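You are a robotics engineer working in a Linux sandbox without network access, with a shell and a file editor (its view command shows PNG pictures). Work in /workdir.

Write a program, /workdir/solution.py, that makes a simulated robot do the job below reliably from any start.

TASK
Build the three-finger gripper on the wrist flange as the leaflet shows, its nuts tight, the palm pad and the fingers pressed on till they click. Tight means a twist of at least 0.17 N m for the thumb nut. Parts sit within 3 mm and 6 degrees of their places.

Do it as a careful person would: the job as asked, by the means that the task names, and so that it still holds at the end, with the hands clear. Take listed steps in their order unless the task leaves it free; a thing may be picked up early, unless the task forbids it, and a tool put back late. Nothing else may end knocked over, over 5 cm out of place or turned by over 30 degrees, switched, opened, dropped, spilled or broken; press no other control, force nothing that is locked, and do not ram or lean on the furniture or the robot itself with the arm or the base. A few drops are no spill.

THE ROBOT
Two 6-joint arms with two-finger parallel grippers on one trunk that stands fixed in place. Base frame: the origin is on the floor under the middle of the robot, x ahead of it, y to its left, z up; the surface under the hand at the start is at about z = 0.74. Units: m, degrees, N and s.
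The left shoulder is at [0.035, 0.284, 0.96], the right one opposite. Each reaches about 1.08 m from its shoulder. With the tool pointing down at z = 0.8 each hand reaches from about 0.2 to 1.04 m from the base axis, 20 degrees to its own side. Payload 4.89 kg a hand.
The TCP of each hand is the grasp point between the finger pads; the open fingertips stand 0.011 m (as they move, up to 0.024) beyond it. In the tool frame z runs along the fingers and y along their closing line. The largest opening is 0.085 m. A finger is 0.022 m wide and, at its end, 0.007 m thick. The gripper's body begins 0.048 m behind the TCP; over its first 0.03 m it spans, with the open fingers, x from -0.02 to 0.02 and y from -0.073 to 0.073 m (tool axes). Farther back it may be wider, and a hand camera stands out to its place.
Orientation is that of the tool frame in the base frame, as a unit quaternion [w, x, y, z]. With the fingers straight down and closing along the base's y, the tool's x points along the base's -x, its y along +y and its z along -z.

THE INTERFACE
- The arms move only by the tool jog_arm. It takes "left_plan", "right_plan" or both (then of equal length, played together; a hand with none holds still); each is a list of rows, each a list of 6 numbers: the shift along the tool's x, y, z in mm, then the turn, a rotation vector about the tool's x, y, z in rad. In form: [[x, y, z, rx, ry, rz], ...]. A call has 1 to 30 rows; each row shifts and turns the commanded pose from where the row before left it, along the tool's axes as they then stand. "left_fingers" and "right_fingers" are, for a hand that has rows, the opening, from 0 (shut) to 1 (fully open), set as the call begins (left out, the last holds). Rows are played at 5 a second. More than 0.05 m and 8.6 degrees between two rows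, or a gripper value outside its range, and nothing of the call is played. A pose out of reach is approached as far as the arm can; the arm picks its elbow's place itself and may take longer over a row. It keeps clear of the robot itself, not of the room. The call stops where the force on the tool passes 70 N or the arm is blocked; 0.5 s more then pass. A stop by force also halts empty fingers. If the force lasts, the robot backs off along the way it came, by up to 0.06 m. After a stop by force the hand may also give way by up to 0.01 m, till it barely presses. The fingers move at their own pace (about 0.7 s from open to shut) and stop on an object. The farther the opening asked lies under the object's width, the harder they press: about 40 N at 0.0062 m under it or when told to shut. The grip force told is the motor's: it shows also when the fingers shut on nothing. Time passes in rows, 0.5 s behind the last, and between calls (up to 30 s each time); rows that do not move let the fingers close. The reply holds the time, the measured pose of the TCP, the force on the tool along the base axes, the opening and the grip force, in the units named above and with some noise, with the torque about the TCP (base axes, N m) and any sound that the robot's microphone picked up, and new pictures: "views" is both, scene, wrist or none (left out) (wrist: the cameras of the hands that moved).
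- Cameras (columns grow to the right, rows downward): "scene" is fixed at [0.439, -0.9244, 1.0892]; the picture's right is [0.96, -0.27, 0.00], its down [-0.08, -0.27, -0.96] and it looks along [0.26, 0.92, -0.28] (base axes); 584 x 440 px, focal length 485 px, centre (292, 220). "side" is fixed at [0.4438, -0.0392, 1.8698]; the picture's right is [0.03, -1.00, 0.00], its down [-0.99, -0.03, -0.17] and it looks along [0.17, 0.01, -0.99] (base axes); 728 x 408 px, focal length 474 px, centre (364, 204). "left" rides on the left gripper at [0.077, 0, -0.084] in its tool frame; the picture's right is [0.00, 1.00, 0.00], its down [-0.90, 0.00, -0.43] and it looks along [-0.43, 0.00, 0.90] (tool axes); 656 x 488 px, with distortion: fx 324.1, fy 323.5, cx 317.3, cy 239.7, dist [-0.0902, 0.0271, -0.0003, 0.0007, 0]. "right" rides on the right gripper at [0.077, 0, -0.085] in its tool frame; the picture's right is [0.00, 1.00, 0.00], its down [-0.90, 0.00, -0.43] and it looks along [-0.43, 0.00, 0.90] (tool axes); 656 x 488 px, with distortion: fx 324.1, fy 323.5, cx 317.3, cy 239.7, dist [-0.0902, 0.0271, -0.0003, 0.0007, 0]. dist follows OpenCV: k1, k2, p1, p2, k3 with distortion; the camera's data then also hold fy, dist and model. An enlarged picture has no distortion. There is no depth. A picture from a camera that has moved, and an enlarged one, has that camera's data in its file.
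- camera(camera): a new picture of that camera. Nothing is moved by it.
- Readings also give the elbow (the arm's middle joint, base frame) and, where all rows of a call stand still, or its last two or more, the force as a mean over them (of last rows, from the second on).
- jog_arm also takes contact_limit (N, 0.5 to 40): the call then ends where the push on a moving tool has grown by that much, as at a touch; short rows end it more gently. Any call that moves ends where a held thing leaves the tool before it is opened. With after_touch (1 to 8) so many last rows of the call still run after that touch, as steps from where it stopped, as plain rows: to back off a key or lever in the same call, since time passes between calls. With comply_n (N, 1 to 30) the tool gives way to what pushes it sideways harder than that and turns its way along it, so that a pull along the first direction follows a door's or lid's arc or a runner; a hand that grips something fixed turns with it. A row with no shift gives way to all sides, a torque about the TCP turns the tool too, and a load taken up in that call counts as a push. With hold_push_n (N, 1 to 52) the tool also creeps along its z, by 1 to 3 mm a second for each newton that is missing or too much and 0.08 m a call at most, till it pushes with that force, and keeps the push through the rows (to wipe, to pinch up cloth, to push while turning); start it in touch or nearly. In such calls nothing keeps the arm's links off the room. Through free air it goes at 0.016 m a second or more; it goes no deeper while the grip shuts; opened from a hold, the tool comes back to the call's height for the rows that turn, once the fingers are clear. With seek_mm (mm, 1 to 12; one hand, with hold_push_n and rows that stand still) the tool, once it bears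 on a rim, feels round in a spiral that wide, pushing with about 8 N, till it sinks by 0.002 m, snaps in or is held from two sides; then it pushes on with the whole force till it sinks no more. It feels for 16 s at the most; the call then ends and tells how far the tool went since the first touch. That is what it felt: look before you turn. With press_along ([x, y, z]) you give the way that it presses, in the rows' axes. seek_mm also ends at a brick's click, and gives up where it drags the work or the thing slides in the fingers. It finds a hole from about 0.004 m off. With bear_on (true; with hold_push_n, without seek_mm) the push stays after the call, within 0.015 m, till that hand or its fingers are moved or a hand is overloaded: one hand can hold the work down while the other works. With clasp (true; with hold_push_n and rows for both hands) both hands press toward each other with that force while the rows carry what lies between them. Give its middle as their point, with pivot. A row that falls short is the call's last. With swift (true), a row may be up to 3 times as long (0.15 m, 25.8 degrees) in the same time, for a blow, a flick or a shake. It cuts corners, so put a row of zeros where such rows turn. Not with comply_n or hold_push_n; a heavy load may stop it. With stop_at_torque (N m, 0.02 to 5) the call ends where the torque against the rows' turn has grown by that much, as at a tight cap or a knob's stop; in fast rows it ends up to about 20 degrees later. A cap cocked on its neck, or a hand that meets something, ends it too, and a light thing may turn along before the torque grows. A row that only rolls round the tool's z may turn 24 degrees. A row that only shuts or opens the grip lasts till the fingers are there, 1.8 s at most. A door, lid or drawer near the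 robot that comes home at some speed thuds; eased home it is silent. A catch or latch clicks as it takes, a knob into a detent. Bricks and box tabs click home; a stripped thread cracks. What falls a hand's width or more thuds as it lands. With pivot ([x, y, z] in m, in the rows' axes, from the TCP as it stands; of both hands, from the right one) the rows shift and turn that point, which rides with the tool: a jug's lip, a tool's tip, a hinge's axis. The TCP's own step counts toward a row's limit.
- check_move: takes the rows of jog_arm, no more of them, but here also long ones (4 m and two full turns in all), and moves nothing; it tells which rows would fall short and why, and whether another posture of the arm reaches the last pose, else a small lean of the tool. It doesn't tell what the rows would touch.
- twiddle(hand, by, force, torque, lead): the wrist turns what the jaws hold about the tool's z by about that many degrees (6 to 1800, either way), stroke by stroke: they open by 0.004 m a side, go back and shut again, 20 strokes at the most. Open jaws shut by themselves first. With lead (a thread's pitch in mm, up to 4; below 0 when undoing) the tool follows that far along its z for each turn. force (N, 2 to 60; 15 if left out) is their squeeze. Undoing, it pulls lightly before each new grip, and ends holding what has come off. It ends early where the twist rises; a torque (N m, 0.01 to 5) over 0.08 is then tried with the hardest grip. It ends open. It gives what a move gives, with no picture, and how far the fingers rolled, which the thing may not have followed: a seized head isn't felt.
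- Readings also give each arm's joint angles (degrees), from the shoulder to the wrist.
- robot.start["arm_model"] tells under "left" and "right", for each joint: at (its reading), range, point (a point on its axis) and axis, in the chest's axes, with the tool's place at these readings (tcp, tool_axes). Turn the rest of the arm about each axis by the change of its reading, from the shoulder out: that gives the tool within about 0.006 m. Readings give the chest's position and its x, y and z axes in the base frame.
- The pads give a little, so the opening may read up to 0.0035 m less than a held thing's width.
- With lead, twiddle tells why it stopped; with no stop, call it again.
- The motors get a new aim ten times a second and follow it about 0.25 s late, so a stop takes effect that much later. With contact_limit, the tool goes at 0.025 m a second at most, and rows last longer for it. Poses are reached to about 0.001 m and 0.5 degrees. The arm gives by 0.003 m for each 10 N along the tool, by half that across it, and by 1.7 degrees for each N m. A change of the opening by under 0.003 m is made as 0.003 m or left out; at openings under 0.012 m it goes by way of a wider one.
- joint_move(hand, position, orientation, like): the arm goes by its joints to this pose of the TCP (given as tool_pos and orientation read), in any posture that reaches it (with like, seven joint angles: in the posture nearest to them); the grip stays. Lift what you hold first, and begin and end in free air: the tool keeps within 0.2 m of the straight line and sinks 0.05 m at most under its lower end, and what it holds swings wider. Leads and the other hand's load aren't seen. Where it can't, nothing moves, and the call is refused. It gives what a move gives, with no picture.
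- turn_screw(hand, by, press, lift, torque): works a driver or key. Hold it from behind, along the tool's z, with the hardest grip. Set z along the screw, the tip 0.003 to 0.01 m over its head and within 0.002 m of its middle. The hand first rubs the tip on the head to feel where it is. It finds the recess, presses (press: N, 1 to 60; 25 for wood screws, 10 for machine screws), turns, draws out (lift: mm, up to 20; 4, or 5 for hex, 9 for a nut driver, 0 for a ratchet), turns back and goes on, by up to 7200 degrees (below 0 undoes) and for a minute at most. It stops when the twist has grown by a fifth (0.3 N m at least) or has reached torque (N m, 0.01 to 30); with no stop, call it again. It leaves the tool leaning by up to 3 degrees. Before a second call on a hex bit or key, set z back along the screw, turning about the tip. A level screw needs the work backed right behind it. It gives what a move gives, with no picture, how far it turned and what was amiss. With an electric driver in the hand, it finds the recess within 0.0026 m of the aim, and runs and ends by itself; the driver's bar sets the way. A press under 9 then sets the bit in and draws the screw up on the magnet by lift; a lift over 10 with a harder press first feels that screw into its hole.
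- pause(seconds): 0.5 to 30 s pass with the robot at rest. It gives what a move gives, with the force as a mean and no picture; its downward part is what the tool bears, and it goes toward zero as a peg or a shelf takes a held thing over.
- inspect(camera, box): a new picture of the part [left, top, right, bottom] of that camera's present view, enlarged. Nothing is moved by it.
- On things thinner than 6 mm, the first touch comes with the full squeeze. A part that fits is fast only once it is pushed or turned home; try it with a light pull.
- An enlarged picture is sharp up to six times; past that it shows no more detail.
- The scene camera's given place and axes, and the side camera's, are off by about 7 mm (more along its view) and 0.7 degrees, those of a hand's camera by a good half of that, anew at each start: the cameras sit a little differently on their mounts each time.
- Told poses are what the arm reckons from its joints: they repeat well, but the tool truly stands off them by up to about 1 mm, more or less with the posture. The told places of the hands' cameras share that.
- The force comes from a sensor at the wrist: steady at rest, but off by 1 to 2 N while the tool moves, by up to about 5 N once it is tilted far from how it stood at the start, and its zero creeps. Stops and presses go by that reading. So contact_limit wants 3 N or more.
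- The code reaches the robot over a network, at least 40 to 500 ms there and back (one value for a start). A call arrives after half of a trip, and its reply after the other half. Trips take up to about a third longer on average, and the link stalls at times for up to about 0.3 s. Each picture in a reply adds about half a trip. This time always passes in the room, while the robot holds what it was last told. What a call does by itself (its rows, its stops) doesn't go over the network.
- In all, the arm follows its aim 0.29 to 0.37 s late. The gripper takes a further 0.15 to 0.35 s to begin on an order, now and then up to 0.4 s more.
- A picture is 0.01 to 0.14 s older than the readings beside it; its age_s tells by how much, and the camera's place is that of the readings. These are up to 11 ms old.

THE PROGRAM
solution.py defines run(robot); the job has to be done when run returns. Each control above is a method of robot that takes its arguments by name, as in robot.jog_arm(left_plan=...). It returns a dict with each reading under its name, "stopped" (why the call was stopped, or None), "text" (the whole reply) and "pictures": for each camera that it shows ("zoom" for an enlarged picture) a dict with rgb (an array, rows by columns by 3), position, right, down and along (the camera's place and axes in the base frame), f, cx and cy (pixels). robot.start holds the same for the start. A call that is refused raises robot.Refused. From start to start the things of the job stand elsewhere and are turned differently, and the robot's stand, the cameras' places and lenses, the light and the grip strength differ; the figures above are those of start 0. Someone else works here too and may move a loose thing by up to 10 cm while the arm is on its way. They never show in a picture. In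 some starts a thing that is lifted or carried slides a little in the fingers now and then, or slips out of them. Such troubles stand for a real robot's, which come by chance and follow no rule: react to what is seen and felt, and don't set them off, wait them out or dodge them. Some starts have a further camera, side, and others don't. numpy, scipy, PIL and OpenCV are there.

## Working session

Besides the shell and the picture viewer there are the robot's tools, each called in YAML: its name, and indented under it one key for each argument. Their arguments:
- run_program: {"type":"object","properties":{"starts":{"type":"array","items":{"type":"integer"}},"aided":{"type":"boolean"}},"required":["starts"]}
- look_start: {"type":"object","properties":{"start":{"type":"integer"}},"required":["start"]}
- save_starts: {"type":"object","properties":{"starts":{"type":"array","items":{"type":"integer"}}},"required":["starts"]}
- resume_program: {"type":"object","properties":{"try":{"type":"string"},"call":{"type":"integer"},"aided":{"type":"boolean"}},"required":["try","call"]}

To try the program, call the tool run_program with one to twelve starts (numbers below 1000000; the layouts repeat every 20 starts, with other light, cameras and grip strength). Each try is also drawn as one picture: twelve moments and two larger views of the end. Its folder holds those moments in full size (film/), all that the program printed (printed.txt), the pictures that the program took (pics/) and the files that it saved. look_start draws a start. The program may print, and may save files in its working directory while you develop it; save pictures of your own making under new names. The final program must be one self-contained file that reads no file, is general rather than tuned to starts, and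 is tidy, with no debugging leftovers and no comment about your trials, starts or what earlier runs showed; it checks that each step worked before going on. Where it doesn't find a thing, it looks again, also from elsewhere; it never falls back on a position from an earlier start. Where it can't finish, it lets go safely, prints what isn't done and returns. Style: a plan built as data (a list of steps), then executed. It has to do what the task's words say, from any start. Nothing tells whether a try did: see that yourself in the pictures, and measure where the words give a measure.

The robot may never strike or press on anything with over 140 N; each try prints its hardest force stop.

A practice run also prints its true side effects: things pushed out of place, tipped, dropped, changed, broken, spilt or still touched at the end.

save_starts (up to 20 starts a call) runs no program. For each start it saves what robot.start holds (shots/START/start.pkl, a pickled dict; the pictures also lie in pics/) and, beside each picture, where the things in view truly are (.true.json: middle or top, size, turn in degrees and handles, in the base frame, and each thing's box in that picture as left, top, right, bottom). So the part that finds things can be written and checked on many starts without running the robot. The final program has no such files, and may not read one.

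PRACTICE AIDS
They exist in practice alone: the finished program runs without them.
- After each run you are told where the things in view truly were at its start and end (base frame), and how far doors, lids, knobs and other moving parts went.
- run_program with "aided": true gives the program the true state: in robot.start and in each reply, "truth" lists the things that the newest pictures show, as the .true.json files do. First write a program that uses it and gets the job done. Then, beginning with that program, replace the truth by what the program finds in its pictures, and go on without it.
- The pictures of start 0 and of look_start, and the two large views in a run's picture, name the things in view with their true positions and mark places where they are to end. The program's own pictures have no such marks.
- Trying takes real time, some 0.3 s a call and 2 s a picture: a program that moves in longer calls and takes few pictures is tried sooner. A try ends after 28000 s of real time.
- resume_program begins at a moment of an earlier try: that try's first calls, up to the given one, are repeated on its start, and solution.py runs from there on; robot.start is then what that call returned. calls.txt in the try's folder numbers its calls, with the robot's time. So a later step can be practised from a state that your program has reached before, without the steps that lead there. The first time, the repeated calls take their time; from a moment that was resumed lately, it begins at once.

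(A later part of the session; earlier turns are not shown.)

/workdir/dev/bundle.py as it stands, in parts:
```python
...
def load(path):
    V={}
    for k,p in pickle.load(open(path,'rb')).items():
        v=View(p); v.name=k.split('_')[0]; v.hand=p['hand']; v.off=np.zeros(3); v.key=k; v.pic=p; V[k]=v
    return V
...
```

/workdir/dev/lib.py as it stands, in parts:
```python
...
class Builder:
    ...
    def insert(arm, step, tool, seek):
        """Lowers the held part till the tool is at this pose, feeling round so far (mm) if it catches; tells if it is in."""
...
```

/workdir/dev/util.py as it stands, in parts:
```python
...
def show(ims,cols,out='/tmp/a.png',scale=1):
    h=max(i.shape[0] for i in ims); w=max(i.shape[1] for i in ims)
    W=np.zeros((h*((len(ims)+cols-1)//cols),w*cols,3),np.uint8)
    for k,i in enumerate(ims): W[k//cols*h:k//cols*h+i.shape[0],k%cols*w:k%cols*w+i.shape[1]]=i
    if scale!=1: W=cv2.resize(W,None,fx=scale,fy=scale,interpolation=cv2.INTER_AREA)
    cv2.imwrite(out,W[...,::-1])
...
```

run_program:
  starts: [40,41,42,43,44,45,46,47,48,49,50,51]

```text
start 40: the program ran to its end; ended at 1412 s after 518 calls; force stops 0; side effects: none; picture: runs/020_start40/film.png
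truly, at the start (base frame, m): servo motor middle [0.76, 0.278, 0.761], turned -52.0 degrees; spacer sleeve middle [0.648, 0.219, 0.754], turned 179.0 degrees; spacer sleeve middle [0.572, 0.144, 0.754], turned -96.0 degrees; spacer sleeve middle [0.666, 0.262, 0.754], turned 46.0 degrees; guide plate middle [0.773, 0.147, 0.752], turned -172.0 degrees; cam disc middle [0.717, 0.365, 0.749], turned 161.0 degrees; finger slider middle [0.565, -0.4, 0.756], turned 123.0 degrees; finger slider middle [0.964, -0.329, 0.756], turned 94.0 degrees; finger slider middle [0.955, -0.219, 0.756], turned -96.0 degrees; cover plate middle [0.819, -0.183, 0.751], turned -13.0 degrees; thumb nut middle [0.846, -0.045, 0.749], turned -114.0 degrees; thumb nut middle [0.75, -0.381, 0.749], turned 15.0 degrees; thumb nut middle [0.553, -0.161, 0.749], turned -168.0 degrees; palm pad middle [0.84, -0.314, 0.748], turned -80.0 degrees; gripper finger middle [0.6, -0.011, 0.75], turned 98.0 degrees; gripper finger middle [0.619, -0.104, 0.753], turned -82.0 degrees
truly, at the end (base frame, m): servo motor middle [0.737, -0.01, 0.781], turned -90.0 degrees; spacer sleeve middle [0.75, 0.032, 0.774], turned -150.0 degrees; spacer sleeve middle [0.677, -0.01, 0.774], turned -91.0 degrees; spacer sleeve middle [0.749, -0.052, 0.774], turned -29.0 degrees; guide plate middle [0.726, -0.01, 0.801], turned 150.0 degrees; cam disc middle [0.726, -0.011, 0.803], turned 150.0 degrees; finger slider middle [0.707, -0.043, 0.814], turned 150.0 degrees; finger slider middle [0.764, -0.01, 0.814], turned -90.0 degrees; finger slider middle [0.708, 0.022, 0.814], turned 30.0 degrees; cover plate middle [0.725, -0.01, 0.824], turned 30.0 degrees; thumb nut middle [0.749, -0.052, 0.828], turned -146.0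 degrees; thumb nut middle [0.677, -0.01, 0.828], turned -9.0 degrees; thumb nut middle [0.749, 0.032, 0.828], turned -131.0 degrees; palm pad middle [0.725, -0.01, 0.833], turned -79.0 degrees; gripper finger middle [0.706, 0.024, 0.86], turned 30.0 degrees; gripper finger middle [0.767, -0.01, 0.86], turned -90.0 degrees
slider: it does not go in as it is held
The gripper is built.
real 1726 s cpu 124

start 41: the program ran to its end; ended at 1459 s after 546 calls; force stops 0; side effects: none; picture: runs/020_start41/film.png
truly, at the start (base frame, m): servo motor middle [0.574, 0.161, 0.761], turned -123.0 degrees; spacer sleeve middle [0.507, 0.191, 0.754], turned -107.0 degrees; spacer sleeve middle [0.795, 0.201, 0.754], turned -72.0 degrees; spacer sleeve middle [0.514, -0.038, 0.754], turned -59.0 degrees; guide plate middle [0.687, 0.136, 0.752], turned 171.0 degrees; cam disc middle [0.709, 0.32, 0.749], turned 2.0 degrees; finger slider middle [0.77, 0.019, 0.757], turned -159.0 degrees; finger slider middle [0.693, -0.341, 0.756], turned 18.0 degrees; finger slider middle [0.744, -0.078, 0.761], turned 65.0 degrees; cover plate middle [0.746, -0.209, 0.751], turned -98.0 degrees; thumb nut middle [0.562, -0.413, 0.749], turned -21.0 degrees; thumb nut middle [0.758, -0.372, 0.749], turned 131.0 degrees; thumb nut middle [0.59, -0.088, 0.749], turned -134.0 degrees; palm pad middle [0.952, -0.3, 0.748], turned -41.0 degrees; gripper finger middle [0.527, -0.175, 0.75], turned 57.0 degrees; gripper finger middle [0.513, -0.309, 0.755], turned 180.0 degrees
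truly, at the end (base frame, m): servo motor middle [0.687, -0.01, 0.781], turned -90.0 degrees; spacer sleeve middle [0.7, 0.031, 0.774], turned -164.0 degrees; spacer sleeve middle [0.7, -0.052, 0.774], turned -149.0 degrees; spacer sleeve middle [0.627, -0.01, 0.774], turned -58.0 degrees; guide plate middle [0.675, -0.01, 0.801], turned 150.0 degrees; cam disc middle [0.675, -0.011, 0.803], turned -90.0 degrees; finger slider middle [0.656, -0.043, 0.814], turned 150.0 degrees; finger slider middle [0.713, -0.01, 0.814], turned -90.0 degrees; finger slider middle [0.657, 0.022, 0.814], turned 29.0 degrees; cover plate middle [0.675, -0.009, 0.824], turned -90.0 degrees; thumb nut middle [0.699, -0.052, 0.828], turned -32.0 degrees; thumb nut middle [0.627, -0.01, 0.828], turned 119.0 degrees; thumb nut middle [0.699, 0.032, 0.828], turned -147.0 degrees; palm pad middle [0.675, -0.009, 0.833], turned -43.0 degrees; gripper finger middle [0.654, -0.046, 0.86], turned 149.0 degrees; gripper finger middle [0.655, 0.025, 0.86], turned 29.0 degrees
The gripper is built.
real 1775 s cpu 127

start 42: the program ran to its end; ended at 1441 s after 505 calls; force stops 0; side effects: none; picture: runs/020_start42/film.png
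truly, at the start (base frame, m): servo motor middle [0.616, 0.289, 0.761], turned -139.0 degrees; spacer sleeve middle [0.737, 0.222, 0.754], turned -20.0 degrees; spacer sleeve middle [0.511, 0.507, 0.754], turned 133.0 degrees; spacer sleeve middle [0.796, 0.213, 0.754], turned -173.0 degrees; guide plate middle [0.508, 0.187, 0.752], turned -179.0 degrees; cam disc middle [0.799, 0.311, 0.749], turned 119.0 degrees; finger slider middle [0.607, 0.2, 0.75], turned -76.0 degrees; finger slider middle [0.776, -0.267, 0.756], turned 30.0 degrees; finger slider middle [0.721, -0.099, 0.756], turned 69.0 degrees; cover plate middle [0.905, -0.222, 0.751], turned -95.0 degrees; thumb nut middle [0.828, -0.121, 0.749], turned 106.0 degrees; thumb nut middle [0.52, -0.279, 0.749], turned -79.0 degrees; thumb nut middle [0.791, -0.196, 0.749], turned 84.0 degrees; palm pad middle [0.475, -0.183, 0.748], turned 50.0 degrees; gripper finger middle [0.836, -0.029, 0.75], turned -95.0 degrees; gripper finger middle [0.743, 0.061, 0.758], turned -107.0 degrees
truly, at the end (base frame, m): servo motor middle [0.687, 0.09, 0.781], turned -90.0 degrees; spacer sleeve middle [0.627, 0.089, 0.774], turned -24.0 degrees; spacer sleeve middle [0.699, 0.132, 0.774], turned 150.0 degrees; spacer sleeve middle [0.699, 0.049, 0.774], turned 134.0 degrees; guide plate middle [0.675, 0.09, 0.801], turned 150.0 degrees; cam disc middle [0.676, 0.09, 0.803], turned 149.0 degrees; finger slider middle [0.714, 0.091, 0.814], turned -90.0 degrees; finger slider middle [0.657, 0.057, 0.814], turned 150.0 degrees; finger slider middle [0.657, 0.123, 0.814], turned 30.0 degrees; cover plate middle [0.675, 0.09, 0.824], turned -90.0 degrees; thumb nut middle [0.699, 0.048, 0.828], turned 91.0 degrees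; thumb nut middle [0.627, 0.09, 0.828], turned -96.0 degrees; thumb nut middle [0.699, 0.132, 0.828], turned 70.0 degrees; palm pad middle [0.675, 0.09, 0.833], turned 126.0 degrees; gripper finger middle [0.717, 0.091, 0.86], turned -90.0 degrees; gripper finger middle [0.655, 0.125, 0.86], turned 30.0 degrees
cover: it slipped out of the jaws
The gripper is built.
real 1751 s cpu 120

start 43: the program ran to its end; ended at 1442 s after 481 calls; force stops 0; side effects: none; picture: runs/020_start43/film.png
truly, at the start (base frame, m): servo motor middle [0.518, 0.225, 0.761], turned 135.0 degrees; spacer sleeve middle [0.417, 0.085, 0.754], turned 48.0 degrees; spacer sleeve middle [0.736, 0.183, 0.754], turned 178.0 degrees; spacer sleeve middle [0.453, 0.125, 0.754], turned 9.0 degrees; guide plate middle [0.657, 0.325, 0.752], turned 42.0 degrees; cam disc middle [0.45, 0.329, 0.749], turned 128.0 degrees; finger slider middle [0.682, -0.237, 0.756], turned -28.0 degrees; finger slider middle [0.428, 0.014, 0.756], turned 45.0 degrees; finger slider middle [0.5, 0.043, 0.756], turned -108.0 degrees; cover plate middle [0.711, -0.046, 0.751], turned -91.0 degrees; thumb nut middle [0.785, -0.17, 0.749], turned -147.0 degrees; thumb nut middle [0.436, -0.065, 0.749], turned -179.0 degrees; thumb nut middle [0.447, -0.178, 0.749], turned 29.0 degrees; palm pad middle [0.723, -0.166, 0.748], turned -35.0 degrees; gripper finger middle [0.558, -0.315, 0.75], turned -105.0 degrees; gripper finger middle [0.577, -0.005, 0.75], turned 149.0 degrees
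truly, at the end (base frame, m): servo motor middle [0.637, 0.09, 0.781], turned -90.0 degrees; spacer sleeve middle [0.649, 0.132, 0.774], turned 2.0 degrees; spacer sleeve middle [0.577, 0.09, 0.774], turned -177.0 degrees; spacer sleeve middle [0.65, 0.048, 0.774], turned -36.0 degrees; guide plate middle [0.625, 0.09, 0.801], turned 30.0 degrees; cam disc middle [0.625, 0.09, 0.803], turned 29.0 degrees; finger slider middle [0.606, 0.124, 0.814], turned 30.0 degrees; finger slider middle [0.607, 0.058, 0.814], turned 150.0 degrees; finger slider middle [0.664, 0.09, 0.814], turned -90.0 degrees; cover plate middle [0.625, 0.09, 0.824], turned -90.0 degrees; thumb nut middle [0.649, 0.049, 0.828], turned -162.0 degrees; thumb nut middle [0.577, 0.09, 0.828], turned 164.0 degrees; thumb nut middle [0.649, 0.132, 0.828], turned 6.0 degrees; palm pad middle [0.625, 0.09, 0.833], turned 50.0 degrees; gripper finger middle [0.667, 0.09, 0.86], turned -90.0 degrees; gripper finger middle [0.604, 0.126, 0.86], turned 30.0 degrees
The gripper is built.
real 1775 s cpu 116

start 44: the program ran to its end; ended at 1385 s after 517 calls; force stops 0; side effects: none; picture: runs/020_start44/film.png
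truly, at the start (base frame, m): servo motor middle [0.503, 0.295, 0.761], turned 66.0 degrees; spacer sleeve middle [0.425, 0.08, 0.754], turned -98.0 degrees; spacer sleeve middle [0.415, 0.017, 0.754], turned -25.0 degrees; spacer sleeve middle [0.61, 0.338, 0.754], turned 75.0 degrees; guide plate middle [0.571, 0.029, 0.752], turned 102.0 degrees; cam disc middle [0.473, 0.189, 0.749], turned -82.0 degrees; finger slider middle [0.723, -0.108, 0.756], turned 97.0 degrees; finger slider middle [0.4, -0.105, 0.756], turned 135.0 degrees; finger slider middle [0.36, -0.417, 0.756], turned -5.0 degrees; cover plate middle [0.666, -0.297, 0.751], turned -104.0 degrees; thumb nut middle [0.712, -0.409, 0.749], turned 82.0 degrees; thumb nut middle [0.598, -0.418, 0.749], turned -33.0 degrees; thumb nut middle [0.424, -0.496, 0.749], turned 89.0 degrees; palm pad middle [0.693, -0.169, 0.748], turned 84.0 degrees; gripper finger middle [0.48, -0.107, 0.755], turned 131.0 degrees; gripper finger middle [0.412, -0.38, 0.75], turned -54.0 degrees
truly, at the end (base frame, m): servo motor middle [0.587, -0.11, 0.781], turned -90.0 degrees; spacer sleeve middle [0.6, -0.151, 0.774], turned -135.0 degrees; spacer sleeve middle [0.527, -0.11, 0.774], turned -26.0 degrees; spacer sleeve middle [0.6, -0.068, 0.774], turned 30.0 degrees; guide plate middle [0.575, -0.11, 0.801], turned 150.0 degrees; cam disc middle [0.576, -0.11, 0.803], turned -90.0 degrees; finger slider middle [0.557, -0.143, 0.814], turned 149.0 degrees; finger slider middle [0.614, -0.11, 0.814], turned -90.0 degrees; finger slider middle [0.556, -0.077, 0.814], turned 29.0 degrees; cover plate middle [0.575, -0.11, 0.824], turned -90.0 degrees; thumb nut middle [0.527, -0.11, 0.828], turned 66.0 degrees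; thumb nut middle [0.599, -0.152, 0.828], turned -37.0 degrees; thumb nut middle [0.599, -0.068, 0.828], turned 72.0 degrees; palm pad middle [0.575, -0.11, 0.833], turned 64.0 degrees; gripper finger middle [0.555, -0.075, 0.86], turned 29.0 degrees; gripper finger middle [0.617, -0.11, 0.86], turned -90.0 degrees
sleeve: the jaws did not close on it
sleeve: it is no longer where it was
The gripper is built.
real 1691 s cpu 120

start 45: the program ran to its end; ended at 1337 s after 478 calls; force stops 0; side effects: none; picture: runs/020_start45/film.png
truly, at the start (base frame, m): servo motor middle [0.436, -0.076, 0.761], turned 10.0 degrees; spacer sleeve middle [0.652, 0.178, 0.754], turned -179.0 degrees; spacer sleeve middle [0.484, 0.302, 0.754], turned 118.0 degrees; spacer sleeve middle [0.526, 0.264, 0.754], turned 40.0 degrees; guide plate middle [0.526, 0.141, 0.752], turned 134.0 degrees; cam disc middle [0.624, 0.291, 0.749], turned -95.0 degrees; finger slider middle [0.507, 0.007, 0.756], turned 132.0 degrees; finger slider middle [0.429, -0.247, 0.756], turned -94.0 degrees; finger slider middle [0.569, -0.1, 0.76], turned 8.0 degrees; cover plate middle [0.723, -0.224, 0.751], turned -89.0 degrees; thumb nut middle [0.775, -0.359, 0.749], turned -50.0 degrees; thumb nut middle [0.735, -0.094, 0.749], turned 54.0 degrees; thumb nut middle [0.705, -0.321, 0.749], turned 153.0 degrees; palm pad middle [0.454, -0.377, 0.748], turned 30.0 degrees; gripper finger middle [0.728, 0.005, 0.754], turned 44.0 degrees; gripper finger middle [0.658, -0.378, 0.75], turned -171.0 degrees
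truly, at the end (base frame, m): servo motor middle [0.637, -0.01, 0.781], turned -91.0 degrees; spacer sleeve middle [0.577, -0.01, 0.774], turned -177.0 degrees; spacer sleeve middle [0.649, 0.032, 0.774], turned 43.0 degrees; spacer sleeve middle [0.649, -0.052, 0.774], turned -11.0 degrees; guide plate middle [0.625, -0.01, 0.801], turned 150.0 degrees; cam disc middle [0.625, -0.009, 0.803], turned -91.0 degrees; finger slider middle [0.607, -0.042, 0.814], turned 150.0 degrees; finger slider middle [0.606, 0.024, 0.814], turned 29.0 degrees; finger slider middle [0.664, -0.009, 0.814], turned -91.0 degrees; cover plate middle [0.625, -0.009, 0.824], turned -90.0 degrees; thumb nut middle [0.577, -0.01, 0.828], turned -8.0 degrees; thumb nut middle [0.649, -0.051, 0.828], turned 32.0 degrees; thumb nut middle [0.649, 0.032, 0.828], turned 124.0 degrees; palm pad middle [0.625, -0.009, 0.833], turned 44.0 degrees; gripper finger middle [0.605, 0.026, 0.86], turned 29.0 degrees; gripper finger middle [0.667, -0.009, 0.86], turned -91.0 degrees
sleeve: it is no longer where it was
finger: the right hand has no clear way
finger: the right hand has no clear way
finger: the right hand has no clear way
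finger: the right hand has no clear way
finger: the right hand has no clear way
finger: the right hand has no clear way
finger: the right hand has no clear way
finger: the right hand has no clear way
finger: the right hand has no clear way
finger: the right hand has no clear way
Stopped: the finger could not be built in. Not built in: finger.
real 1718 s cpu 130

start 46: the program ran to its end; ended at 1399 s after 496 calls; force stops 0; side effects: none; picture: runs/020_start46/film.png
truly, at the start (base frame, m): servo motor middle [0.535, 0.129, 0.761], turned -158.0 degrees; spacer sleeve middle [0.607, 0.257, 0.754], turned 29.0 degrees; spacer sleeve middle [0.56, 0.338, 0.754], turned -78.0 degrees; spacer sleeve middle [0.542, 0.285, 0.754], turned 46.0 degrees; guide plate middle [0.716, 0.135, 0.752], turned -180.0 degrees; cam disc middle [0.789, 0.37, 0.749], turned 12.0 degrees; finger slider middle [0.52, 0.087, 0.75], turned 118.0 degrees; finger slider middle [0.433, -0.193, 0.756], turned 75.0 degrees; finger slider middle [0.834, -0.351, 0.756], turned -115.0 degrees; cover plate middle [0.684, -0.198, 0.751], turned 179.0 degrees; thumb nut middle [0.665, -0.42, 0.749], turned -142.0 degrees; thumb nut middle [0.43, -0.344, 0.749], turned 71.0 degrees; thumb nut middle [0.9, -0.301, 0.749], turned -89.0 degrees; palm pad middle [0.75, -0.35, 0.748], turned -35.0 degrees; gripper finger middle [0.653, -0.349, 0.75], turned -150.0 degrees; gripper finger middle [0.814, -0.231, 0.75], turned -12.0 degrees
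truly, at the end (base frame, m): servo motor middle [0.637, -0.01, 0.781], turned -89.0 degrees; spacer sleeve middle [0.577, -0.01, 0.774], turned 36.0 degrees; spacer sleeve middle [0.649, 0.031, 0.774], turned -18.0 degrees; spacer sleeve middle [0.649, -0.051, 0.774], turned -29.0 degrees; guide plate middle [0.625, -0.01, 0.801], turned 150.0 degrees; cam disc middle [0.626, -0.01, 0.803], turned 28.0 degrees; finger slider middle [0.607, -0.043, 0.814], turned 149.0 degrees; finger slider middle [0.606, 0.023, 0.814], turned 30.0 degrees; finger slider middle [0.664, -0.011, 0.814], turned -90.0 degrees; cover plate middle [0.625, -0.01, 0.824], turned 150.0 degrees; thumb nut middle [0.649, 0.032, 0.828], turned -101.0 degrees; thumb nut middle [0.649, -0.051, 0.828], turned 53.0 degrees; thumb nut middle [0.577, -0.01, 0.828], turned -103.0 degrees; palm pad middle [0.625, -0.01, 0.833], turned -35.0 degrees; gripper finger middle [0.605, 0.026, 0.86], turned 30.0 degrees; gripper finger middle [0.605, -0.046, 0.86], turned 149.0 degrees
The gripper is built.
real 1670 s cpu 120

start 47: the program ran to its end; ended at 1361 s after 466 calls; force stops 0; side effects: none; picture: runs/020_start47/film.png
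truly, at the start (base frame, m): servo motor middle [0.582, 0.227, 0.761], turned 3.0 degrees; spacer sleeve middle [0.629, 0.347, 0.754], turned 41.0 degrees; spacer sleeve middle [0.651, 0.259, 0.754], turned -63.0 degrees; spacer sleeve middle [0.702, 0.315, 0.754], turned -120.0 degrees; guide plate middle [0.845, 0.237, 0.752], turned 3.0 degrees; cam disc middle [0.748, 0.393, 0.749], turned -130.0 degrees; finger slider middle [0.64, 0.194, 0.756], turned 39.0 degrees; finger slider middle [0.57, 0.109, 0.756], turned -140.0 degrees; finger slider middle [0.643, -0.332, 0.756], turned -64.0 degrees; cover plate middle [0.788, -0.157, 0.751], turned -89.0 degrees; thumb nut middle [0.539, -0.085, 0.749], turned 132.0 degrees; thumb nut middle [0.967, -0.255, 0.749], turned 170.0 degrees; thumb nut middle [0.813, -0.282, 0.749], turned 22.0 degrees; palm pad middle [0.545, -0.213, 0.748], turned -122.0 degrees; gripper finger middle [0.585, -0.022, 0.75], turned -163.0 degrees; gripper finger middle [0.891, -0.328, 0.75], turned 89.0 degrees
truly, at the end (base frame, m): servo motor middle [0.737, 0.04, 0.781], turned -90.0 degrees; spacer sleeve middle [0.749, 0.082, 0.774], turned -37.0 degrees; spacer sleeve middle [0.678, 0.04, 0.774], turned -68.0 degrees; spacer sleeve middle [0.749, -0.002, 0.774], turned 165.0 degrees; guide plate middle [0.725, 0.04, 0.801], turned 30.0 degrees; cam disc middle [0.725, 0.04, 0.803], turned 150.0 degrees; finger slider middle [0.707, 0.072, 0.814], turned 30.0 degrees; finger slider middle [0.707, 0.007, 0.814], turned 150.0 degrees; finger slider middle [0.764, 0.041, 0.814], turned -90.0 degrees; cover plate middle [0.725, 0.04, 0.824], turned -90.0 degrees; thumb nut middle [0.749, 0.082, 0.828], turned 93.0 degrees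; thumb nut middle [0.677, 0.04, 0.828], turned 120.0 degrees; thumb nut middle [0.749, -0.002, 0.828], turned -2.0 degrees; palm pad middle [0.725, 0.04, 0.833], turned -48.0 degrees; gripper finger middle [0.706, 0.075, 0.86], turned 30.0 degrees; gripper finger middle [0.705, 0.005, 0.86], turned 150.0 degrees
guide: it is no longer where it was
The gripper is built.
real 1648 s cpu 110

start 48: the program ran to its end; ended at 86 s after 42 calls; force stops 0; side effects: none; picture: runs/020_start48/film.png
truly, at the start (base frame, m): servo motor middle [0.735, -0.061, 0.761], turned 151.0 degrees; spacer sleeve middle [0.441, 0.226, 0.754], turned 127.0 degrees; spacer sleeve middle [0.554, 0.042, 0.754], turned -104.0 degrees; spacer sleeve middle [0.796, 0.211, 0.754], turned 65.0 degrees; guide plate middle [0.697, 0.09, 0.752], turned 118.0 degrees; cam disc middle [0.76, 0.342, 0.749], turned 104.0 degrees; finger slider middle [0.454, -0.144, 0.756], turned 94.0 degrees; finger slider middle [0.691, -0.363, 0.756], turned -87.0 degrees; finger slider middle [0.446, -0.307, 0.756], turned 114.0 degrees; cover plate middle [0.711, -0.244, 0.751], turned -99.0 degrees; thumb nut middle [0.919, -0.316, 0.749], turned 4.0 degrees; thumb nut middle [0.521, -0.098, 0.749], turned 116.0 degrees; thumb nut middle [0.739, -0.37, 0.749], turned -137.0 degrees; palm pad middle [0.706, -0.425, 0.748], turned 140.0 degrees; gripper finger middle [0.771, -0.128, 0.75], turned -179.0 degrees; gripper finger middle [0.837, -0.338, 0.75], turned 133.0 degrees
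truly, at the end (base frame, m): servo motor middle [0.735, -0.061, 0.761], turned 151.0 degrees; spacer sleeve middle [0.441, 0.226, 0.754], turned 127.0 degrees; spacer sleeve middle [0.554, 0.042, 0.754], turned -104.0 degrees; spacer sleeve middle [0.796, 0.211, 0.754], turned 65.0 degrees; guide plate middle [0.697, 0.09, 0.752], turned 118.0 degrees; cam disc middle [0.76, 0.342, 0.749], turned 104.0 degrees; finger slider middle [0.454, -0.144, 0.756], turned 94.0 degrees; finger slider middle [0.691, -0.363, 0.756], turned -87.0 degrees; finger slider middle [0.446, -0.307, 0.756], turned 114.0 degrees; cover plate middle [0.711, -0.244, 0.751], turned -99.0 degrees; thumb nut middle [0.919, -0.316, 0.749], turned 4.0 degrees; thumb nut middle [0.521, -0.098, 0.749], turned 116.0 degrees; thumb nut middle [0.739, -0.37, 0.749], turned -137.0 degrees; palm pad middle [0.706, -0.425, 0.748], turned 140.0 degrees; gripper finger middle [0.771, -0.128, 0.75], turned -179.0 degrees; gripper finger middle [0.837, -0.338, 0.75], turned 133.0 degrees
Stopped: the flange does not show well enough to calibrate the camera. Not built in: servo, sleeve, sleeve, sleeve, guide, cam, slider, slider, slider, cover, nut, nut, nut, pad, finger, finger, finger.
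real 82 s cpu 8

start 49: the program ran to its end; ended at 1504 s after 540 calls; force stops 0; side effects: none; picture: runs/020_start49/film.png
truly, at the start (base frame, m): servo motor middle [0.967, 0.406, 0.761], turned -39.0 degrees; spacer sleeve middle [0.617, 0.001, 0.754], turned -8.0 degrees; spacer sleeve middle [0.587, 0.454, 0.754], turned -38.0 degrees; spacer sleeve middle [0.53, 0.24, 0.754], turned 60.0 degrees; guide plate middle [0.699, 0.238, 0.752], turned -166.0 degrees; cam disc middle [0.672, 0.405, 0.749], turned -51.0 degrees; finger slider middle [0.561, 0.059, 0.756], turned -15.0 degrees; finger slider middle [0.581, 0.12, 0.756], turned 148.0 degrees; finger slider middle [0.965, -0.202, 0.756], turned 79.0 degrees; cover plate middle [0.811, -0.106, 0.751], turned -110.0 degrees; thumb nut middle [0.691, -0.281, 0.749], turned -64.0 degrees; thumb nut middle [0.818, -0.307, 0.749], turned 51.0 degrees; thumb nut middle [0.786, -0.258, 0.749], turned -144.0 degrees; palm pad middle [0.539, -0.265, 0.748], turned 170.0 degrees; gripper finger middle [0.914, -0.292, 0.75], turned -47.0 degrees; gripper finger middle [0.845, 0.137, 0.75], turned -72.0 degrees
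truly, at the end (base frame, m): servo motor middle [0.737, 0.09, 0.781], turned -90.0 degrees; spacer sleeve middle [0.678, 0.09, 0.774], turned -4.0 degrees; spacer sleeve middle [0.749, 0.132, 0.774], turned 8.0 degrees; spacer sleeve middle [0.749, 0.048, 0.774], turned 1.0 degrees; guide plate middle [0.726, 0.09, 0.801], turned 150.0 degrees; cam disc middle [0.726, 0.09, 0.803], turned -90.0 degrees; finger slider middle [0.707, 0.123, 0.814], turned 30.0 degrees; finger slider middle [0.707, 0.058, 0.814], turned 150.0 degrees; finger slider middle [0.764, 0.09, 0.814], turned -90.0 degrees; cover plate middle [0.725, 0.09, 0.824], turned -90.0 degrees; thumb nut middle [0.677, 0.09, 0.828], turned -87.0 degrees; thumb nut middle [0.749, 0.132, 0.828], turned 29.0 degrees; thumb nut middle [0.749, 0.048, 0.828], turned -168.0 degrees; palm pad middle [0.725, 0.09, 0.833], turned 166.0 degrees; gripper finger middle [0.706, 0.126, 0.86], turned 30.0 degrees; gripper finger middle [0.767, 0.09, 0.86], turned -90.0 degrees
The gripper is built.
real 1776 s cpu 123

start 50: the program ran to its end; ended at 439 s after 189 calls; force stops 0; side effects: none; picture: runs/020_start50/film.png
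truly, at the start (base frame, m): servo motor middle [0.453, -0.003, 0.761], turned 3.0 degrees; spacer sleeve middle [0.372, 0.359, 0.754], turned 152.0 degrees; spacer sleeve middle [0.431, 0.119, 0.754], turned 43.0 degrees; spacer sleeve middle [0.6, 0.426, 0.754], turned -82.0 degrees; guide plate middle [0.599, 0.232, 0.752], turned 167.0 degrees; cam disc middle [0.689, 0.375, 0.749], turned 64.0 degrees; finger slider middle [0.813, -0.158, 0.756], turned -22.0 degrees; finger slider middle [0.388, -0.03, 0.756], turned 107.0 degrees; finger slider middle [0.385, -0.13, 0.756], turned -130.0 degrees; cover plate middle [0.654, -0.082, 0.751], turned -101.0 degrees; thumb nut middle [0.653, -0.29, 0.749], turned -88.0 degrees; thumb nut middle [0.595, -0.217, 0.749], turned -120.0 degrees; thumb nut middle [0.654, -0.204, 0.749], turned -154.0 degrees; palm pad middle [0.727, -0.201, 0.748], turned -13.0 degrees; gripper finger middle [0.456, 0.229, 0.75], turned 42.0 degrees; gripper finger middle [0.411, -0.302, 0.75], turned -107.0 degrees
truly, at the end (base frame, m): servo motor middle [0.58, 0.086, 0.788], turned -6.0 degrees; spacer sleeve middle [0.372, 0.359, 0.754], turned 152.0 degrees; spacer sleeve middle [0.431, 0.119, 0.754], turned 43.0 degrees; spacer sleeve middle [0.6, 0.426, 0.754], turned -82.0 degrees; guide plate middle [0.59, 0.28, 0.752], turned -150.0 degrees; cam disc middle [0.689, 0.375, 0.749], turned 64.0 degrees; finger slider middle [0.813, -0.158, 0.756], turned -22.0 degrees; finger slider middle [0.388, -0.03, 0.756], turned 107.0 degrees; finger slider middle [0.385, -0.13, 0.756], turned -130.0 degrees; cover plate middle [0.654, -0.082, 0.751], turned -101.0 degrees; thumb nut middle [0.653, -0.29, 0.749], turned -88.0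 degrees; thumb nut middle [0.595, -0.217, 0.749], turned -120.0 degrees; thumb nut middle [0.654, -0.204, 0.749], turned -154.0 degrees; palm pad middle [0.727, -0.201, 0.748], turned -13.0 degrees; gripper finger middle [0.456, 0.229, 0.75], turned 42.0 degrees; gripper finger middle [0.411, -0.302, 0.75], turned -107.0 degrees
servo: it slipped out of the jaws
Stopped: a servo is nowhere to be seen. Not built in: servo, sleeve, sleeve, sleeve, guide, cam, slider, slider, slider, cover, nut, nut, nut, pad, finger, finger, finger.
real 789 s cpu 207

start 51: the program ran to its end; ended at 1522 s after 505 calls; force stops 0; side effects: none; picture: runs/020_start51/film.png
truly, at the start (base frame, m): servo motor middle [0.494, 0.27, 0.761], turned 12.0 degrees; spacer sleeve middle [0.777, -0.015, 0.754], turned -16.0 degrees; spacer sleeve middle [0.526, -0.042, 0.754], turned -152.0 degrees; spacer sleeve middle [0.49, 0.172, 0.754], turned -144.0 degrees; guide plate middle [0.697, 0.108, 0.752], turned 43.0 degrees; cam disc middle [0.727, 0.307, 0.749], turned -63.0 degrees; finger slider middle [0.467, 0.024, 0.756], turned -136.0 degrees; finger slider middle [0.464, -0.116, 0.756], turned -113.0 degrees; finger slider middle [0.695, -0.432, 0.756], turned -95.0 degrees; cover plate middle [0.767, -0.109, 0.751], turned -90.0 degrees; thumb nut middle [0.432, -0.277, 0.749], turned -10.0 degrees; thumb nut middle [0.784, -0.386, 0.749], turned -62.0 degrees; thumb nut middle [0.837, -0.356, 0.749], turned -49.0 degrees; palm pad middle [0.544, -0.455, 0.748], turned -69.0 degrees; gripper finger middle [0.732, -0.296, 0.75], turned 72.0 degrees; gripper finger middle [0.561, -0.145, 0.756], turned -90.0 degrees
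truly, at the end (base frame, m): servo motor middle [0.637, -0.06, 0.781], turned -90.0 degrees; spacer sleeve middle [0.65, -0.102, 0.774], turned -58.0 degrees; spacer sleeve middle [0.577, -0.06, 0.774], turned -159.0 degrees; spacer sleeve middle [0.65, -0.018, 0.774], turned 163.0 degrees; guide plate middle [0.626, -0.06, 0.801], turned 30.0 degrees; cam disc middle [0.626, -0.06, 0.803], turned -91.0 degrees; finger slider middle [0.607, -0.092, 0.814], turned 150.0 degrees; finger slider middle [0.664, -0.06, 0.814], turned -90.0 degrees; finger slider middle [0.606, -0.027, 0.814], turned 30.0 degrees; cover plate middle [0.625, -0.06, 0.824], turned -90.0 degrees; thumb nut middle [0.649, -0.102, 0.828], turned -36.0 degrees; thumb nut middle [0.577, -0.06, 0.828], turned -77.0 degrees; thumb nut middle [0.649, -0.018, 0.828], turned -66.0 degrees; palm pad middle [0.625, -0.06, 0.833], turned -37.0 degrees; gripper finger middle [0.605, -0.095, 0.86], turned 150.0 degrees; gripper finger middle [0.667, -0.06, 0.86], turned -90.0 degrees
The gripper is built.
real 1745 s cpu 116
```

```bash
cd /workdir; echo 48; cat runs/020_start48/log.txt; tail -30 runs/020_start48/calls.txt | cut -c1-160; echo 50; cut -c1-220 runs/020_start50/log.txt; echo 45; tail -45 runs/020_start45/log.txt | cut -c1-200
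```

```text
48
[40] Stopped: the flange does not show well enough to calibrate the camera. Not built in: servo, sleeve, sleeve, sleeve, guide, cam, slider, slider, slider, cover, nut, nut, nut, pad, finger, finger, finger.
[42] real 82 s cpu 8
13 21.3 s inspect
14 24.2 s jog_arm
15 26.4 s jog_arm
16 26.9 s inspect
17 29.6 s jog_arm
18 30.1 s inspect
19 32.9 s jog_arm
20 33.4 s inspect
21 35.7 s jog_arm
22 36.2 s inspect
23 39.0 s jog_arm
24 39.5 s inspect
25 42.4 s jog_arm
26 42.9 s inspect
27 51.3 s jog_arm
28 51.7 s inspect
29 54.1 s jog_arm
30 54.8 s inspect
31 58.9 s jog_arm
32 59.3 s inspect
33 62.9 s jog_arm
34 63.4 s inspect
35 69.1 s jog_arm
36 69.5 s inspect
37 73.5 s jog_arm
38 73.9 s inspect
39 77.5 s jog_arm
40 77.9 s inspect
41 84.2 s jog_arm
42 85.8 s jog_arm
50
[55]    found guide [([0.599, 0.231, 0.754], 0.76)]
[55]    found cover [([0.654, -0.083, 0.751], 0.83)]
[55]    found cam [([0.689, 0.375, 0.75], 0.84)]
[55]    found slider [([0.385, -0.131, 0.758], 0.81), ([0.388, -0.031, 0.755], 0.79), ([0.812, -0.158, 0.756], 0.73), ([0.807, -0.176, 0.756], 0.31)]
[55]    found servo [([0.453, -0.004, 0.761], 0.87), ([0.726, 0.558, 0.762], 0.4), ([0.687, 0.365, 0.761], 0.33)]
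[55]    found finger [([0.41, -0.302, 0.751], 0.82), ([0.457, 0.229, 0.752], 0.78), ([0.676, 0.04, 0.755], 0.78)]
[55]    found pad [([0.726, -0.201, 0.748], 0.76), ([0.656, -0.202, 0.743], 0.46), ([0.595, -0.215, 0.744], 0.42)]
[55]    found nut [([0.654, -0.205, 0.749], 0.83), ([0.595, -0.218, 0.749], 0.82), ([0.653, -0.29, 0.749], 0.77), ([0.482, 0.569, 0.75], 0.42)]
[55]    found sleeve [([0.432, 0.119, 0.75], 0.89), ([0.372, 0.359, 0.75], 0.87), ([0.6, 0.425, 0.756], 0.74), ([0.506, 0.021, 0.753], 0.33), ([0.507, 0.159, 0.753], 0.31)]
[55] finger: left builds=False tilt 5/2 w 21 at [0.676 0.04  0.755] up 0.09 t 91.0
[57]    sight finger 0.90 flat 0.73 moved -0.2 0.2 -0.9 0.3 0.2 0.6 free-flat -0.7 0.1 1.4 7.1 0.6 2.6
[62]    at grasp 0.4 -0.1 0.2 0.1 -0.1 0.1 gap 0.0203 [ 0.27 -0.17 -0.16] 34.1
[65]    load 0.87 0.87 -0.4 1.1 -0.5 -1.1 0.3 1.6  0.0203
[67]    down -0.2 -0.0 -0.4 -0.1 0.1 -0.2 [0.7 0.4 0.7]
[70] guide: left builds=False tilt 0/0 w 32 at [0.599 0.231 0.754] up 1.0 t 148.3
[72]    sight guide 0.84 flat 0.73 moved 0.2 -0.3 -0.2 -0.4 0.1 0.2 free-flat -0.3 0.4 1.3 -0.1 0.1 -0.0
[77]    at grasp 0.7 -0.2 0.6 -0.1 -0.1 -0.3 gap 0.0319 [0.43 0.23 0.62] 33.5
[80]    load 0.80 0.80 -0.0 -0.1 0.2 0.1 0.1 0.2  0.0319
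[82]    down -0.1 0.0 -1.1 0.3 -0.1 0.1 [0.3 0.  0.4]
[85] servo: right builds=True tilt 0/0 w 28 at [ 0.453 -0.004  0.761] up 1.0 t 66.8
[88]    sight servo 0.95 flat 0.94 moved 0.3 0.0 0.4 -0.0 0.1 0.0 free-flat 0.3 0.0 -0.4 0.1 -0.2 0.0
[93]    at grasp 0.2 0.2 -0.1 -0.2 -0.0 0.1 gap 0.0279 [-0.51  0.06  0.35] 33.5
[96] servo: it slipped out of the jaws
[96]    searching {'servo': 1} on_the_flange
[103]    found servo [([0.716, -0.174, 0.762], 0.42), ([0.618, 0.23, 0.757], 0.42), ([0.793, -0.129, 0.761], 0.36)]
[103]    kept s006
[105]    sight servo 0.07 flat 0.08 moved -0.4 0.0 -1.0 -2.5 -1.5 -1.0 free-flat -1.2 1.8 1.2 4.9 3.1 -0.2
[105]    sight servo 0.19 flat 0.19 moved 38.4 -15.7 14.7 14.0 -124.3 -118.7 free-flat -0.1 -0.8 0.1 -0.4 -0.2 -0.4
[109]    sight servo 0.33 flat 0.19 moved -1.5 0.4 -2.0 -1.3 2.7 -2.5 free-flat -0.5 -2.1 -2.2 -1.0 -13.3 9.0
[109]    sight servo 0.37 flat 0.36 moved 29.3 -16.4 26.9 -24.7 -155.8 -62.3 free-flat 0.9 0.4 0.1 0.6 0.5 -0.9
[111]    sight servo 0.13 flat 0.13 moved -1.0 -1.2 1.1 -1.6 1.9 2.0 free-flat 1.3 3.5 -0.7 8.9 -3.2 0.4
[111]    sight servo 0.24 flat 0.21 moved 20.1 -17.4 14.3 -55.5 -82.1 -36.5 free-flat -1.4 -0.4 0.8 0.4 2.8 2.8
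[111]    searching {'servo': 1} round_the_place
[115]    found servo [([0.609, 0.231, 0.758], 0.43), ([0.548, 0.275, 0.759], 0.41), ([0.564, 0.234, 0.752], 0.37)]
[115]    kept s013
[117]    sight servo 0.28 flat 0.28 moved -0.8 1.4 -2.7 1.7 -9.9 1.6 free-flat 0.7 -1.0 2.1 -1.1 8.9 1.5
[117]    sight servo 0.40 flat 0.42 moved -2.5 18.7 4.5 62.0 -8.1 6.7 free-flat -1.2 0.1 -0.4 0.6 -1.8 0.6
[119]    sight servo 0.27 flat 0.38 moved -2.7 0.4 4.1 1.0 5.3 -1.8 free-flat -6.7 0.8 1.3 1.1 4.3 -0.5
[119]    sight servo 0.47 flat 0.42 moved 3.0 -7.2 4.0 -6.3 4.3 -0.2 free-flat -0.9 -0.8 0.7 -0.6 3.1 1.2
[121]    sight servo 0.30 flat 0.27 moved -0.9 1.1 -1.2 0.0 1.0 1.4 free-flat 0.3 -7.5 1.9 -19.7 2.1 16.4
[121]    sight servo 0.36 flat 0.35 moved 7.6 8.7 3.0 22.5 7.8 -105.5 free-flat 1.0 0.2 -1.4 0.7 -3.0 -0.0
[121]    searching {'servo': 1} <lambda>
[147]    found servo [([0.532, 0.286, 0.763], 0.41), ([0.808, -0.163, 0.757], 0.33)]
[147]    kept s020
[150]    sight servo 0.21 flat 0.29 moved -0.9 2.8 0.3 4.1 2.1 -4.4 free-flat 6.2 0.8 -2.2 1.5 -15.2 1.1
[150]    sight servo 0.36 flat 0.31 moved -2.2 10.2 -5.0 -20.8 -2.2 -90.3 free-flat 0.0 3.0 -0.2 6.3 0.7 0.1
[153]    sight servo 0.21 flat 0.19 moved 0.3 0.8 -0.6 1.0 0.5 -1.8 free-flat -3.0 -1.3 -3.2 -4.4 7.7 1.3
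[153]    sight servo 0.25 flat 0.26 moved 29.3 -3.6 17.1 14.7 -97.4 8.1 free-flat -0.6 -0.8 -0.0 -0.3 -0.0 5.2
[153]    searching {'servo': 1} <lambda>
[180]    found servo [([0.607, 0.323, 0.747], 0.46), ([0.54, 0.276, 0.767], 0.43), ([0.385, -0.119, 0.758], 0.33)]
[180]    kept s025
[182]    sight servo 0.32 flat 0.29 moved -1.2 -0.6 -0.3 -0.8 3.1 1.1 free-flat -3.0 -0.7 -13.8 -3.8 7.7 -0.6
[182]    sight servo 0.42 flat 0.40 moved 20.9 16.4 27.2 62.1 -79.6 62.7 free-flat 0.4 -0.9 -0.3 -0.1 -0.8 2.6
[184]    sight servo 0.34 flat 0.32 moved -0.1 -3.8 0.5 -3.0 -1.6 3.6 free-flat 6.7 0.4 -1.3 0.2 -8.6 1.4
[184]    sight servo 0.44 flat 0.44 moved -3.7 -4.3 0.2 8.0 7.6 0.4 free-flat 3.2 0.2 0.1 -0.0 0.4 -0.9
[187]    sight servo 0.44 flat 0.11 moved -2.5 -0.5 1.1 -0.5 4.0 6.7 free-flat -3.3 -0.5 -0.8 -3.2 -7.3 -3.7
[187]    sight servo 0.37 flat 0.35 moved 24.1 7.5 -0.0 -16.4 -2.2 -168.6 free-flat -0.3 0.2 0.1 -0.1 -0.7 -2.9
[187] Stopped: a servo is nowhere to be seen. Not built in: servo, sleeve, sleeve, sleeve, guide, cam, slider, slider, slider, cover, nut, nut, nut, pad, finger, finger, finger.
[189] real 789 s cpu 207
45
[429]    stack 0.65 [-0.13  0.12 -0.46]
[429]    base 0.68 0.4 -0.1 0.0 -0.0 -0.0 0.0
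[431]    lowered [0.03 0.14 1.21] 0.3 [ 0.6 -0.2 -0.7] 
[432]    pushed [ 0.23 -0.16 -1.09] 0.4 [ 0.5  -0.32  8.29] heard: snap
[437]    stack 0.63 [ 0.01  0.19 -0.27]
[437]    built 0.77 0.2 -0.1 0.2 -0.0 0.0 0.7 high 0.79 0.4 -0.1 1.4 -0.0 0.4 0.8 True
[437] finger: right builds=False tilt 51/45 w 21 at [ 0.659 -0.378  0.751] up -0.11 t 1193.8
[440]    sight finger 0.90 flat 0.90 moved -0.0 3.4 0.5 4.3 0.6 -1.2 free-flat 0.0 -0.3 -0.0 -0.4 -0.0 -0.5
[445]    at grasp 0.2 -0.4 0.1 0.1 -0.1 -0.2 gap 0.0201 [-0.72 -0.35 -0.3 ] 31.3
[449]    load 0.79 0.79 -1.2 -0.2 0.6 0.1 -0.8 -0.6  0.0201
[451]    down -0.2 -0.3 0.6 -0.1 -0.1 0.4 [ 0.4 -1.2  2.7]
[454] finger: right builds=True tilt 0/0 w 18 at [ 0.72 -0.24  0.78] up 1.0 t 1286.2
[456]    sight finger 0.89 flat 0.89 moved 0.2 -1.8 -0.0 -0.0 0.0 -0.9 free-flat 0.1 0.0 -0.5 -0.0 0.1 0.0
[461]    at grasp 0.3 -0.3 -0.8 -0.1 0.2 -0.0 gap 0.018 [0.02 0.79 0.69] 30.8
[464]    load 0.82 0.82 0.0 0.0 -0.1 -0.1 -0.5 0.0  0.018
[465]    stack 0.66 [-0.63  1.03 -1.27]
[465]    base 0.65 -0.2 0.3 0.0 -0.0 -0.0 -0.0
[467]    lowered [-0.34 -0.21  1.93] 0.1 [-0.2  0.1  1.5] 
[468]    pushed [0.16 0.19 1.53] 0.1 [-1.32 -0.21  8.95] 
[469]    pressed 14 -0.3 [-1.11 -0.59 13.19] 
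[470]    pressed 17 -1.0 [-0.69 -0.72 15.64] heard: snap
[475]    stack 0.66 [-0.86  1.07 -1.1 ]
[475]    built 0.75 0.5 0.9 -0.1 -0.0 -0.0 0.1 high 0.73 0.5 0.8 0.2 -0.1 -0.1 0.1 True
[475] finger: right builds=False tilt 47/45 w 21 at [ 0.534 -0.376  0.751] up -0.04 t 1321.4
[475] finger: the right hand has no clear way
[475] finger: right builds=False tilt 47/45 w 21 at [ 0.534 -0.376  0.751] up -0.04 t 1321.4
[475] finger: the right hand has no clear way
[475] finger: right builds=False tilt 47/45 w 21 at [ 0.534 -0.376  0.751] up -0.04 t 1321.4
[475] finger: the right hand has no clear way
[475] finger: right builds=False tilt 47/45 w 21 at [ 0.534 -0.376  0.751] up -0.04 t 1321.4
[475] finger: the right hand has no clear way
[475] finger: right builds=False tilt 47/45 w 21 at [ 0.534 -0.376  0.751] up -0.04 t 1321.4
[475] finger: the right hand has no clear way
[475] finger: right builds=False tilt 47/45 w 21 at [ 0.534 -0.376  0.751] up -0.04 t 1321.4
[475] finger: the right hand has no clear way
[475] finger: right builds=False tilt 47/45 w 21 at [ 0.534 -0.376  0.751] up -0.04 t 1321.4
[475] finger: the right hand has no clear way
[475] finger: right builds=False tilt 47/45 w 21 at [ 0.534 -0.376  0.751] up -0.04 t 1321.4
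[475] finger: the right hand has no clear way
[475] finger: right builds=False tilt 47/45 w 21 at [ 0.534 -0.376  0.751] up -0.04 t 1321.4
[475] finger: the right hand has no clear way
[475] finger: right builds=False tilt 47/45 w 21 at [ 0.534 -0.376  0.751] up -0.04 t 1321.4
[475] finger: the right hand has no clear way
[475] Stopped: the finger could not be built in. Not built in: finger.
[478] real 1718 s cpu 130
```

View /workdir/runs/020_start40/film.png

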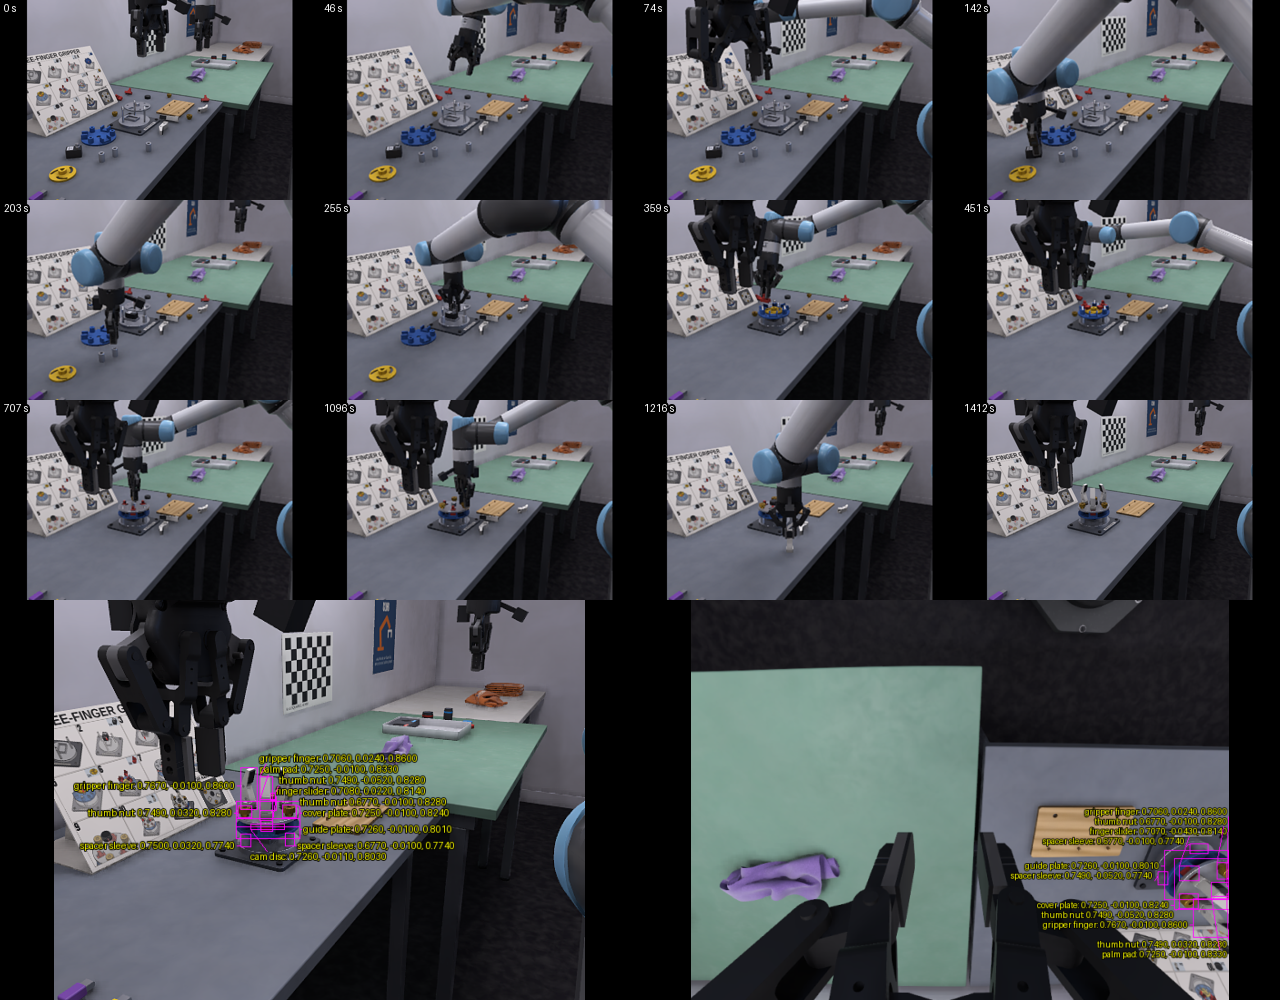

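```bash
cd /workdir; export NOBUILD=1; ls runs/020_start48/pics | head -40; sed -n 85,104p runs/020_start50/calls.txt; python3 - <<'E'
import sys; sys.path.insert(0,'/workdir/dev')
from util import *
d=pickle.load(open('/workdir/runs/020_start50/s006_servo.pkl','rb'))
ims=[cv2.imdecode(v['jpg'],1) for v in d['views']]
print(d['things'][1])
fs=sorted(glob.glob('/workdir/runs/020_start48/pics/*zoom*.png'))[-7:]
ims+=[cv2.imread(f)[...,::-1] for f in fs]
show([cv2.resize(i,(400,300)) for i in ims],4)
E
```

```text
000_left.json
000_left.png
000_right.json
000_right.png
000_scene.json
000_scene.png
000_side.json
000_side.png
003_zoom.json
003_zoom.png
006_zoom.json
006_zoom.png
009_zoom.json
009_zoom.png
011_zoom.json
011_zoom.png
014_zoom.json
014_zoom.png
016_zoom.json
016_zoom.png
020_zoom.json
020_zoom.png
023_zoom.json
023_zoom.png
025_zoom.json
025_zoom.png
028_zoom.json
028_zoom.png
030_zoom.json
030_zoom.png
033_zoom.json
033_zoom.png
036_zoom.json
036_zoom.png
038_zoom.json
038_zoom.png
041_zoom.json
041_zoom.png
043_zoom.json
043_zoom.png
85 171.7 s jog_arm
86 174.9 s jog_arm
87 178.8 s jog_arm
88 178.9 s inspect
89 180.2 s jog_arm
90 182.8 s jog_arm
91 184.2 s jog_arm
92 186.2 s jog_arm
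93 187.2 s jog_arm
94 189.0 s jog_arm
95 193.8 s jog_arm
96 195.6 s jog_arm
97 197.7 s jog_arm
98 197.8 s inspect
99 202.2 s jog_arm
100 202.3 s inspect
101 209.3 s jog_arm
102 210.7 s jog_arm
103 210.8 s inspect
104 245.1 s jog_arm
[('flange', array([[ 1.  , -0.  , -0.  ,  0.58],
       [ 0.  ,  1.  ,  0.  ,  0.09],
       [ 0.  , -0.  ,  1.  ,  0.74],
       [ 0.  ,  0.  ,  0.  ,  1.  ]]))]
```

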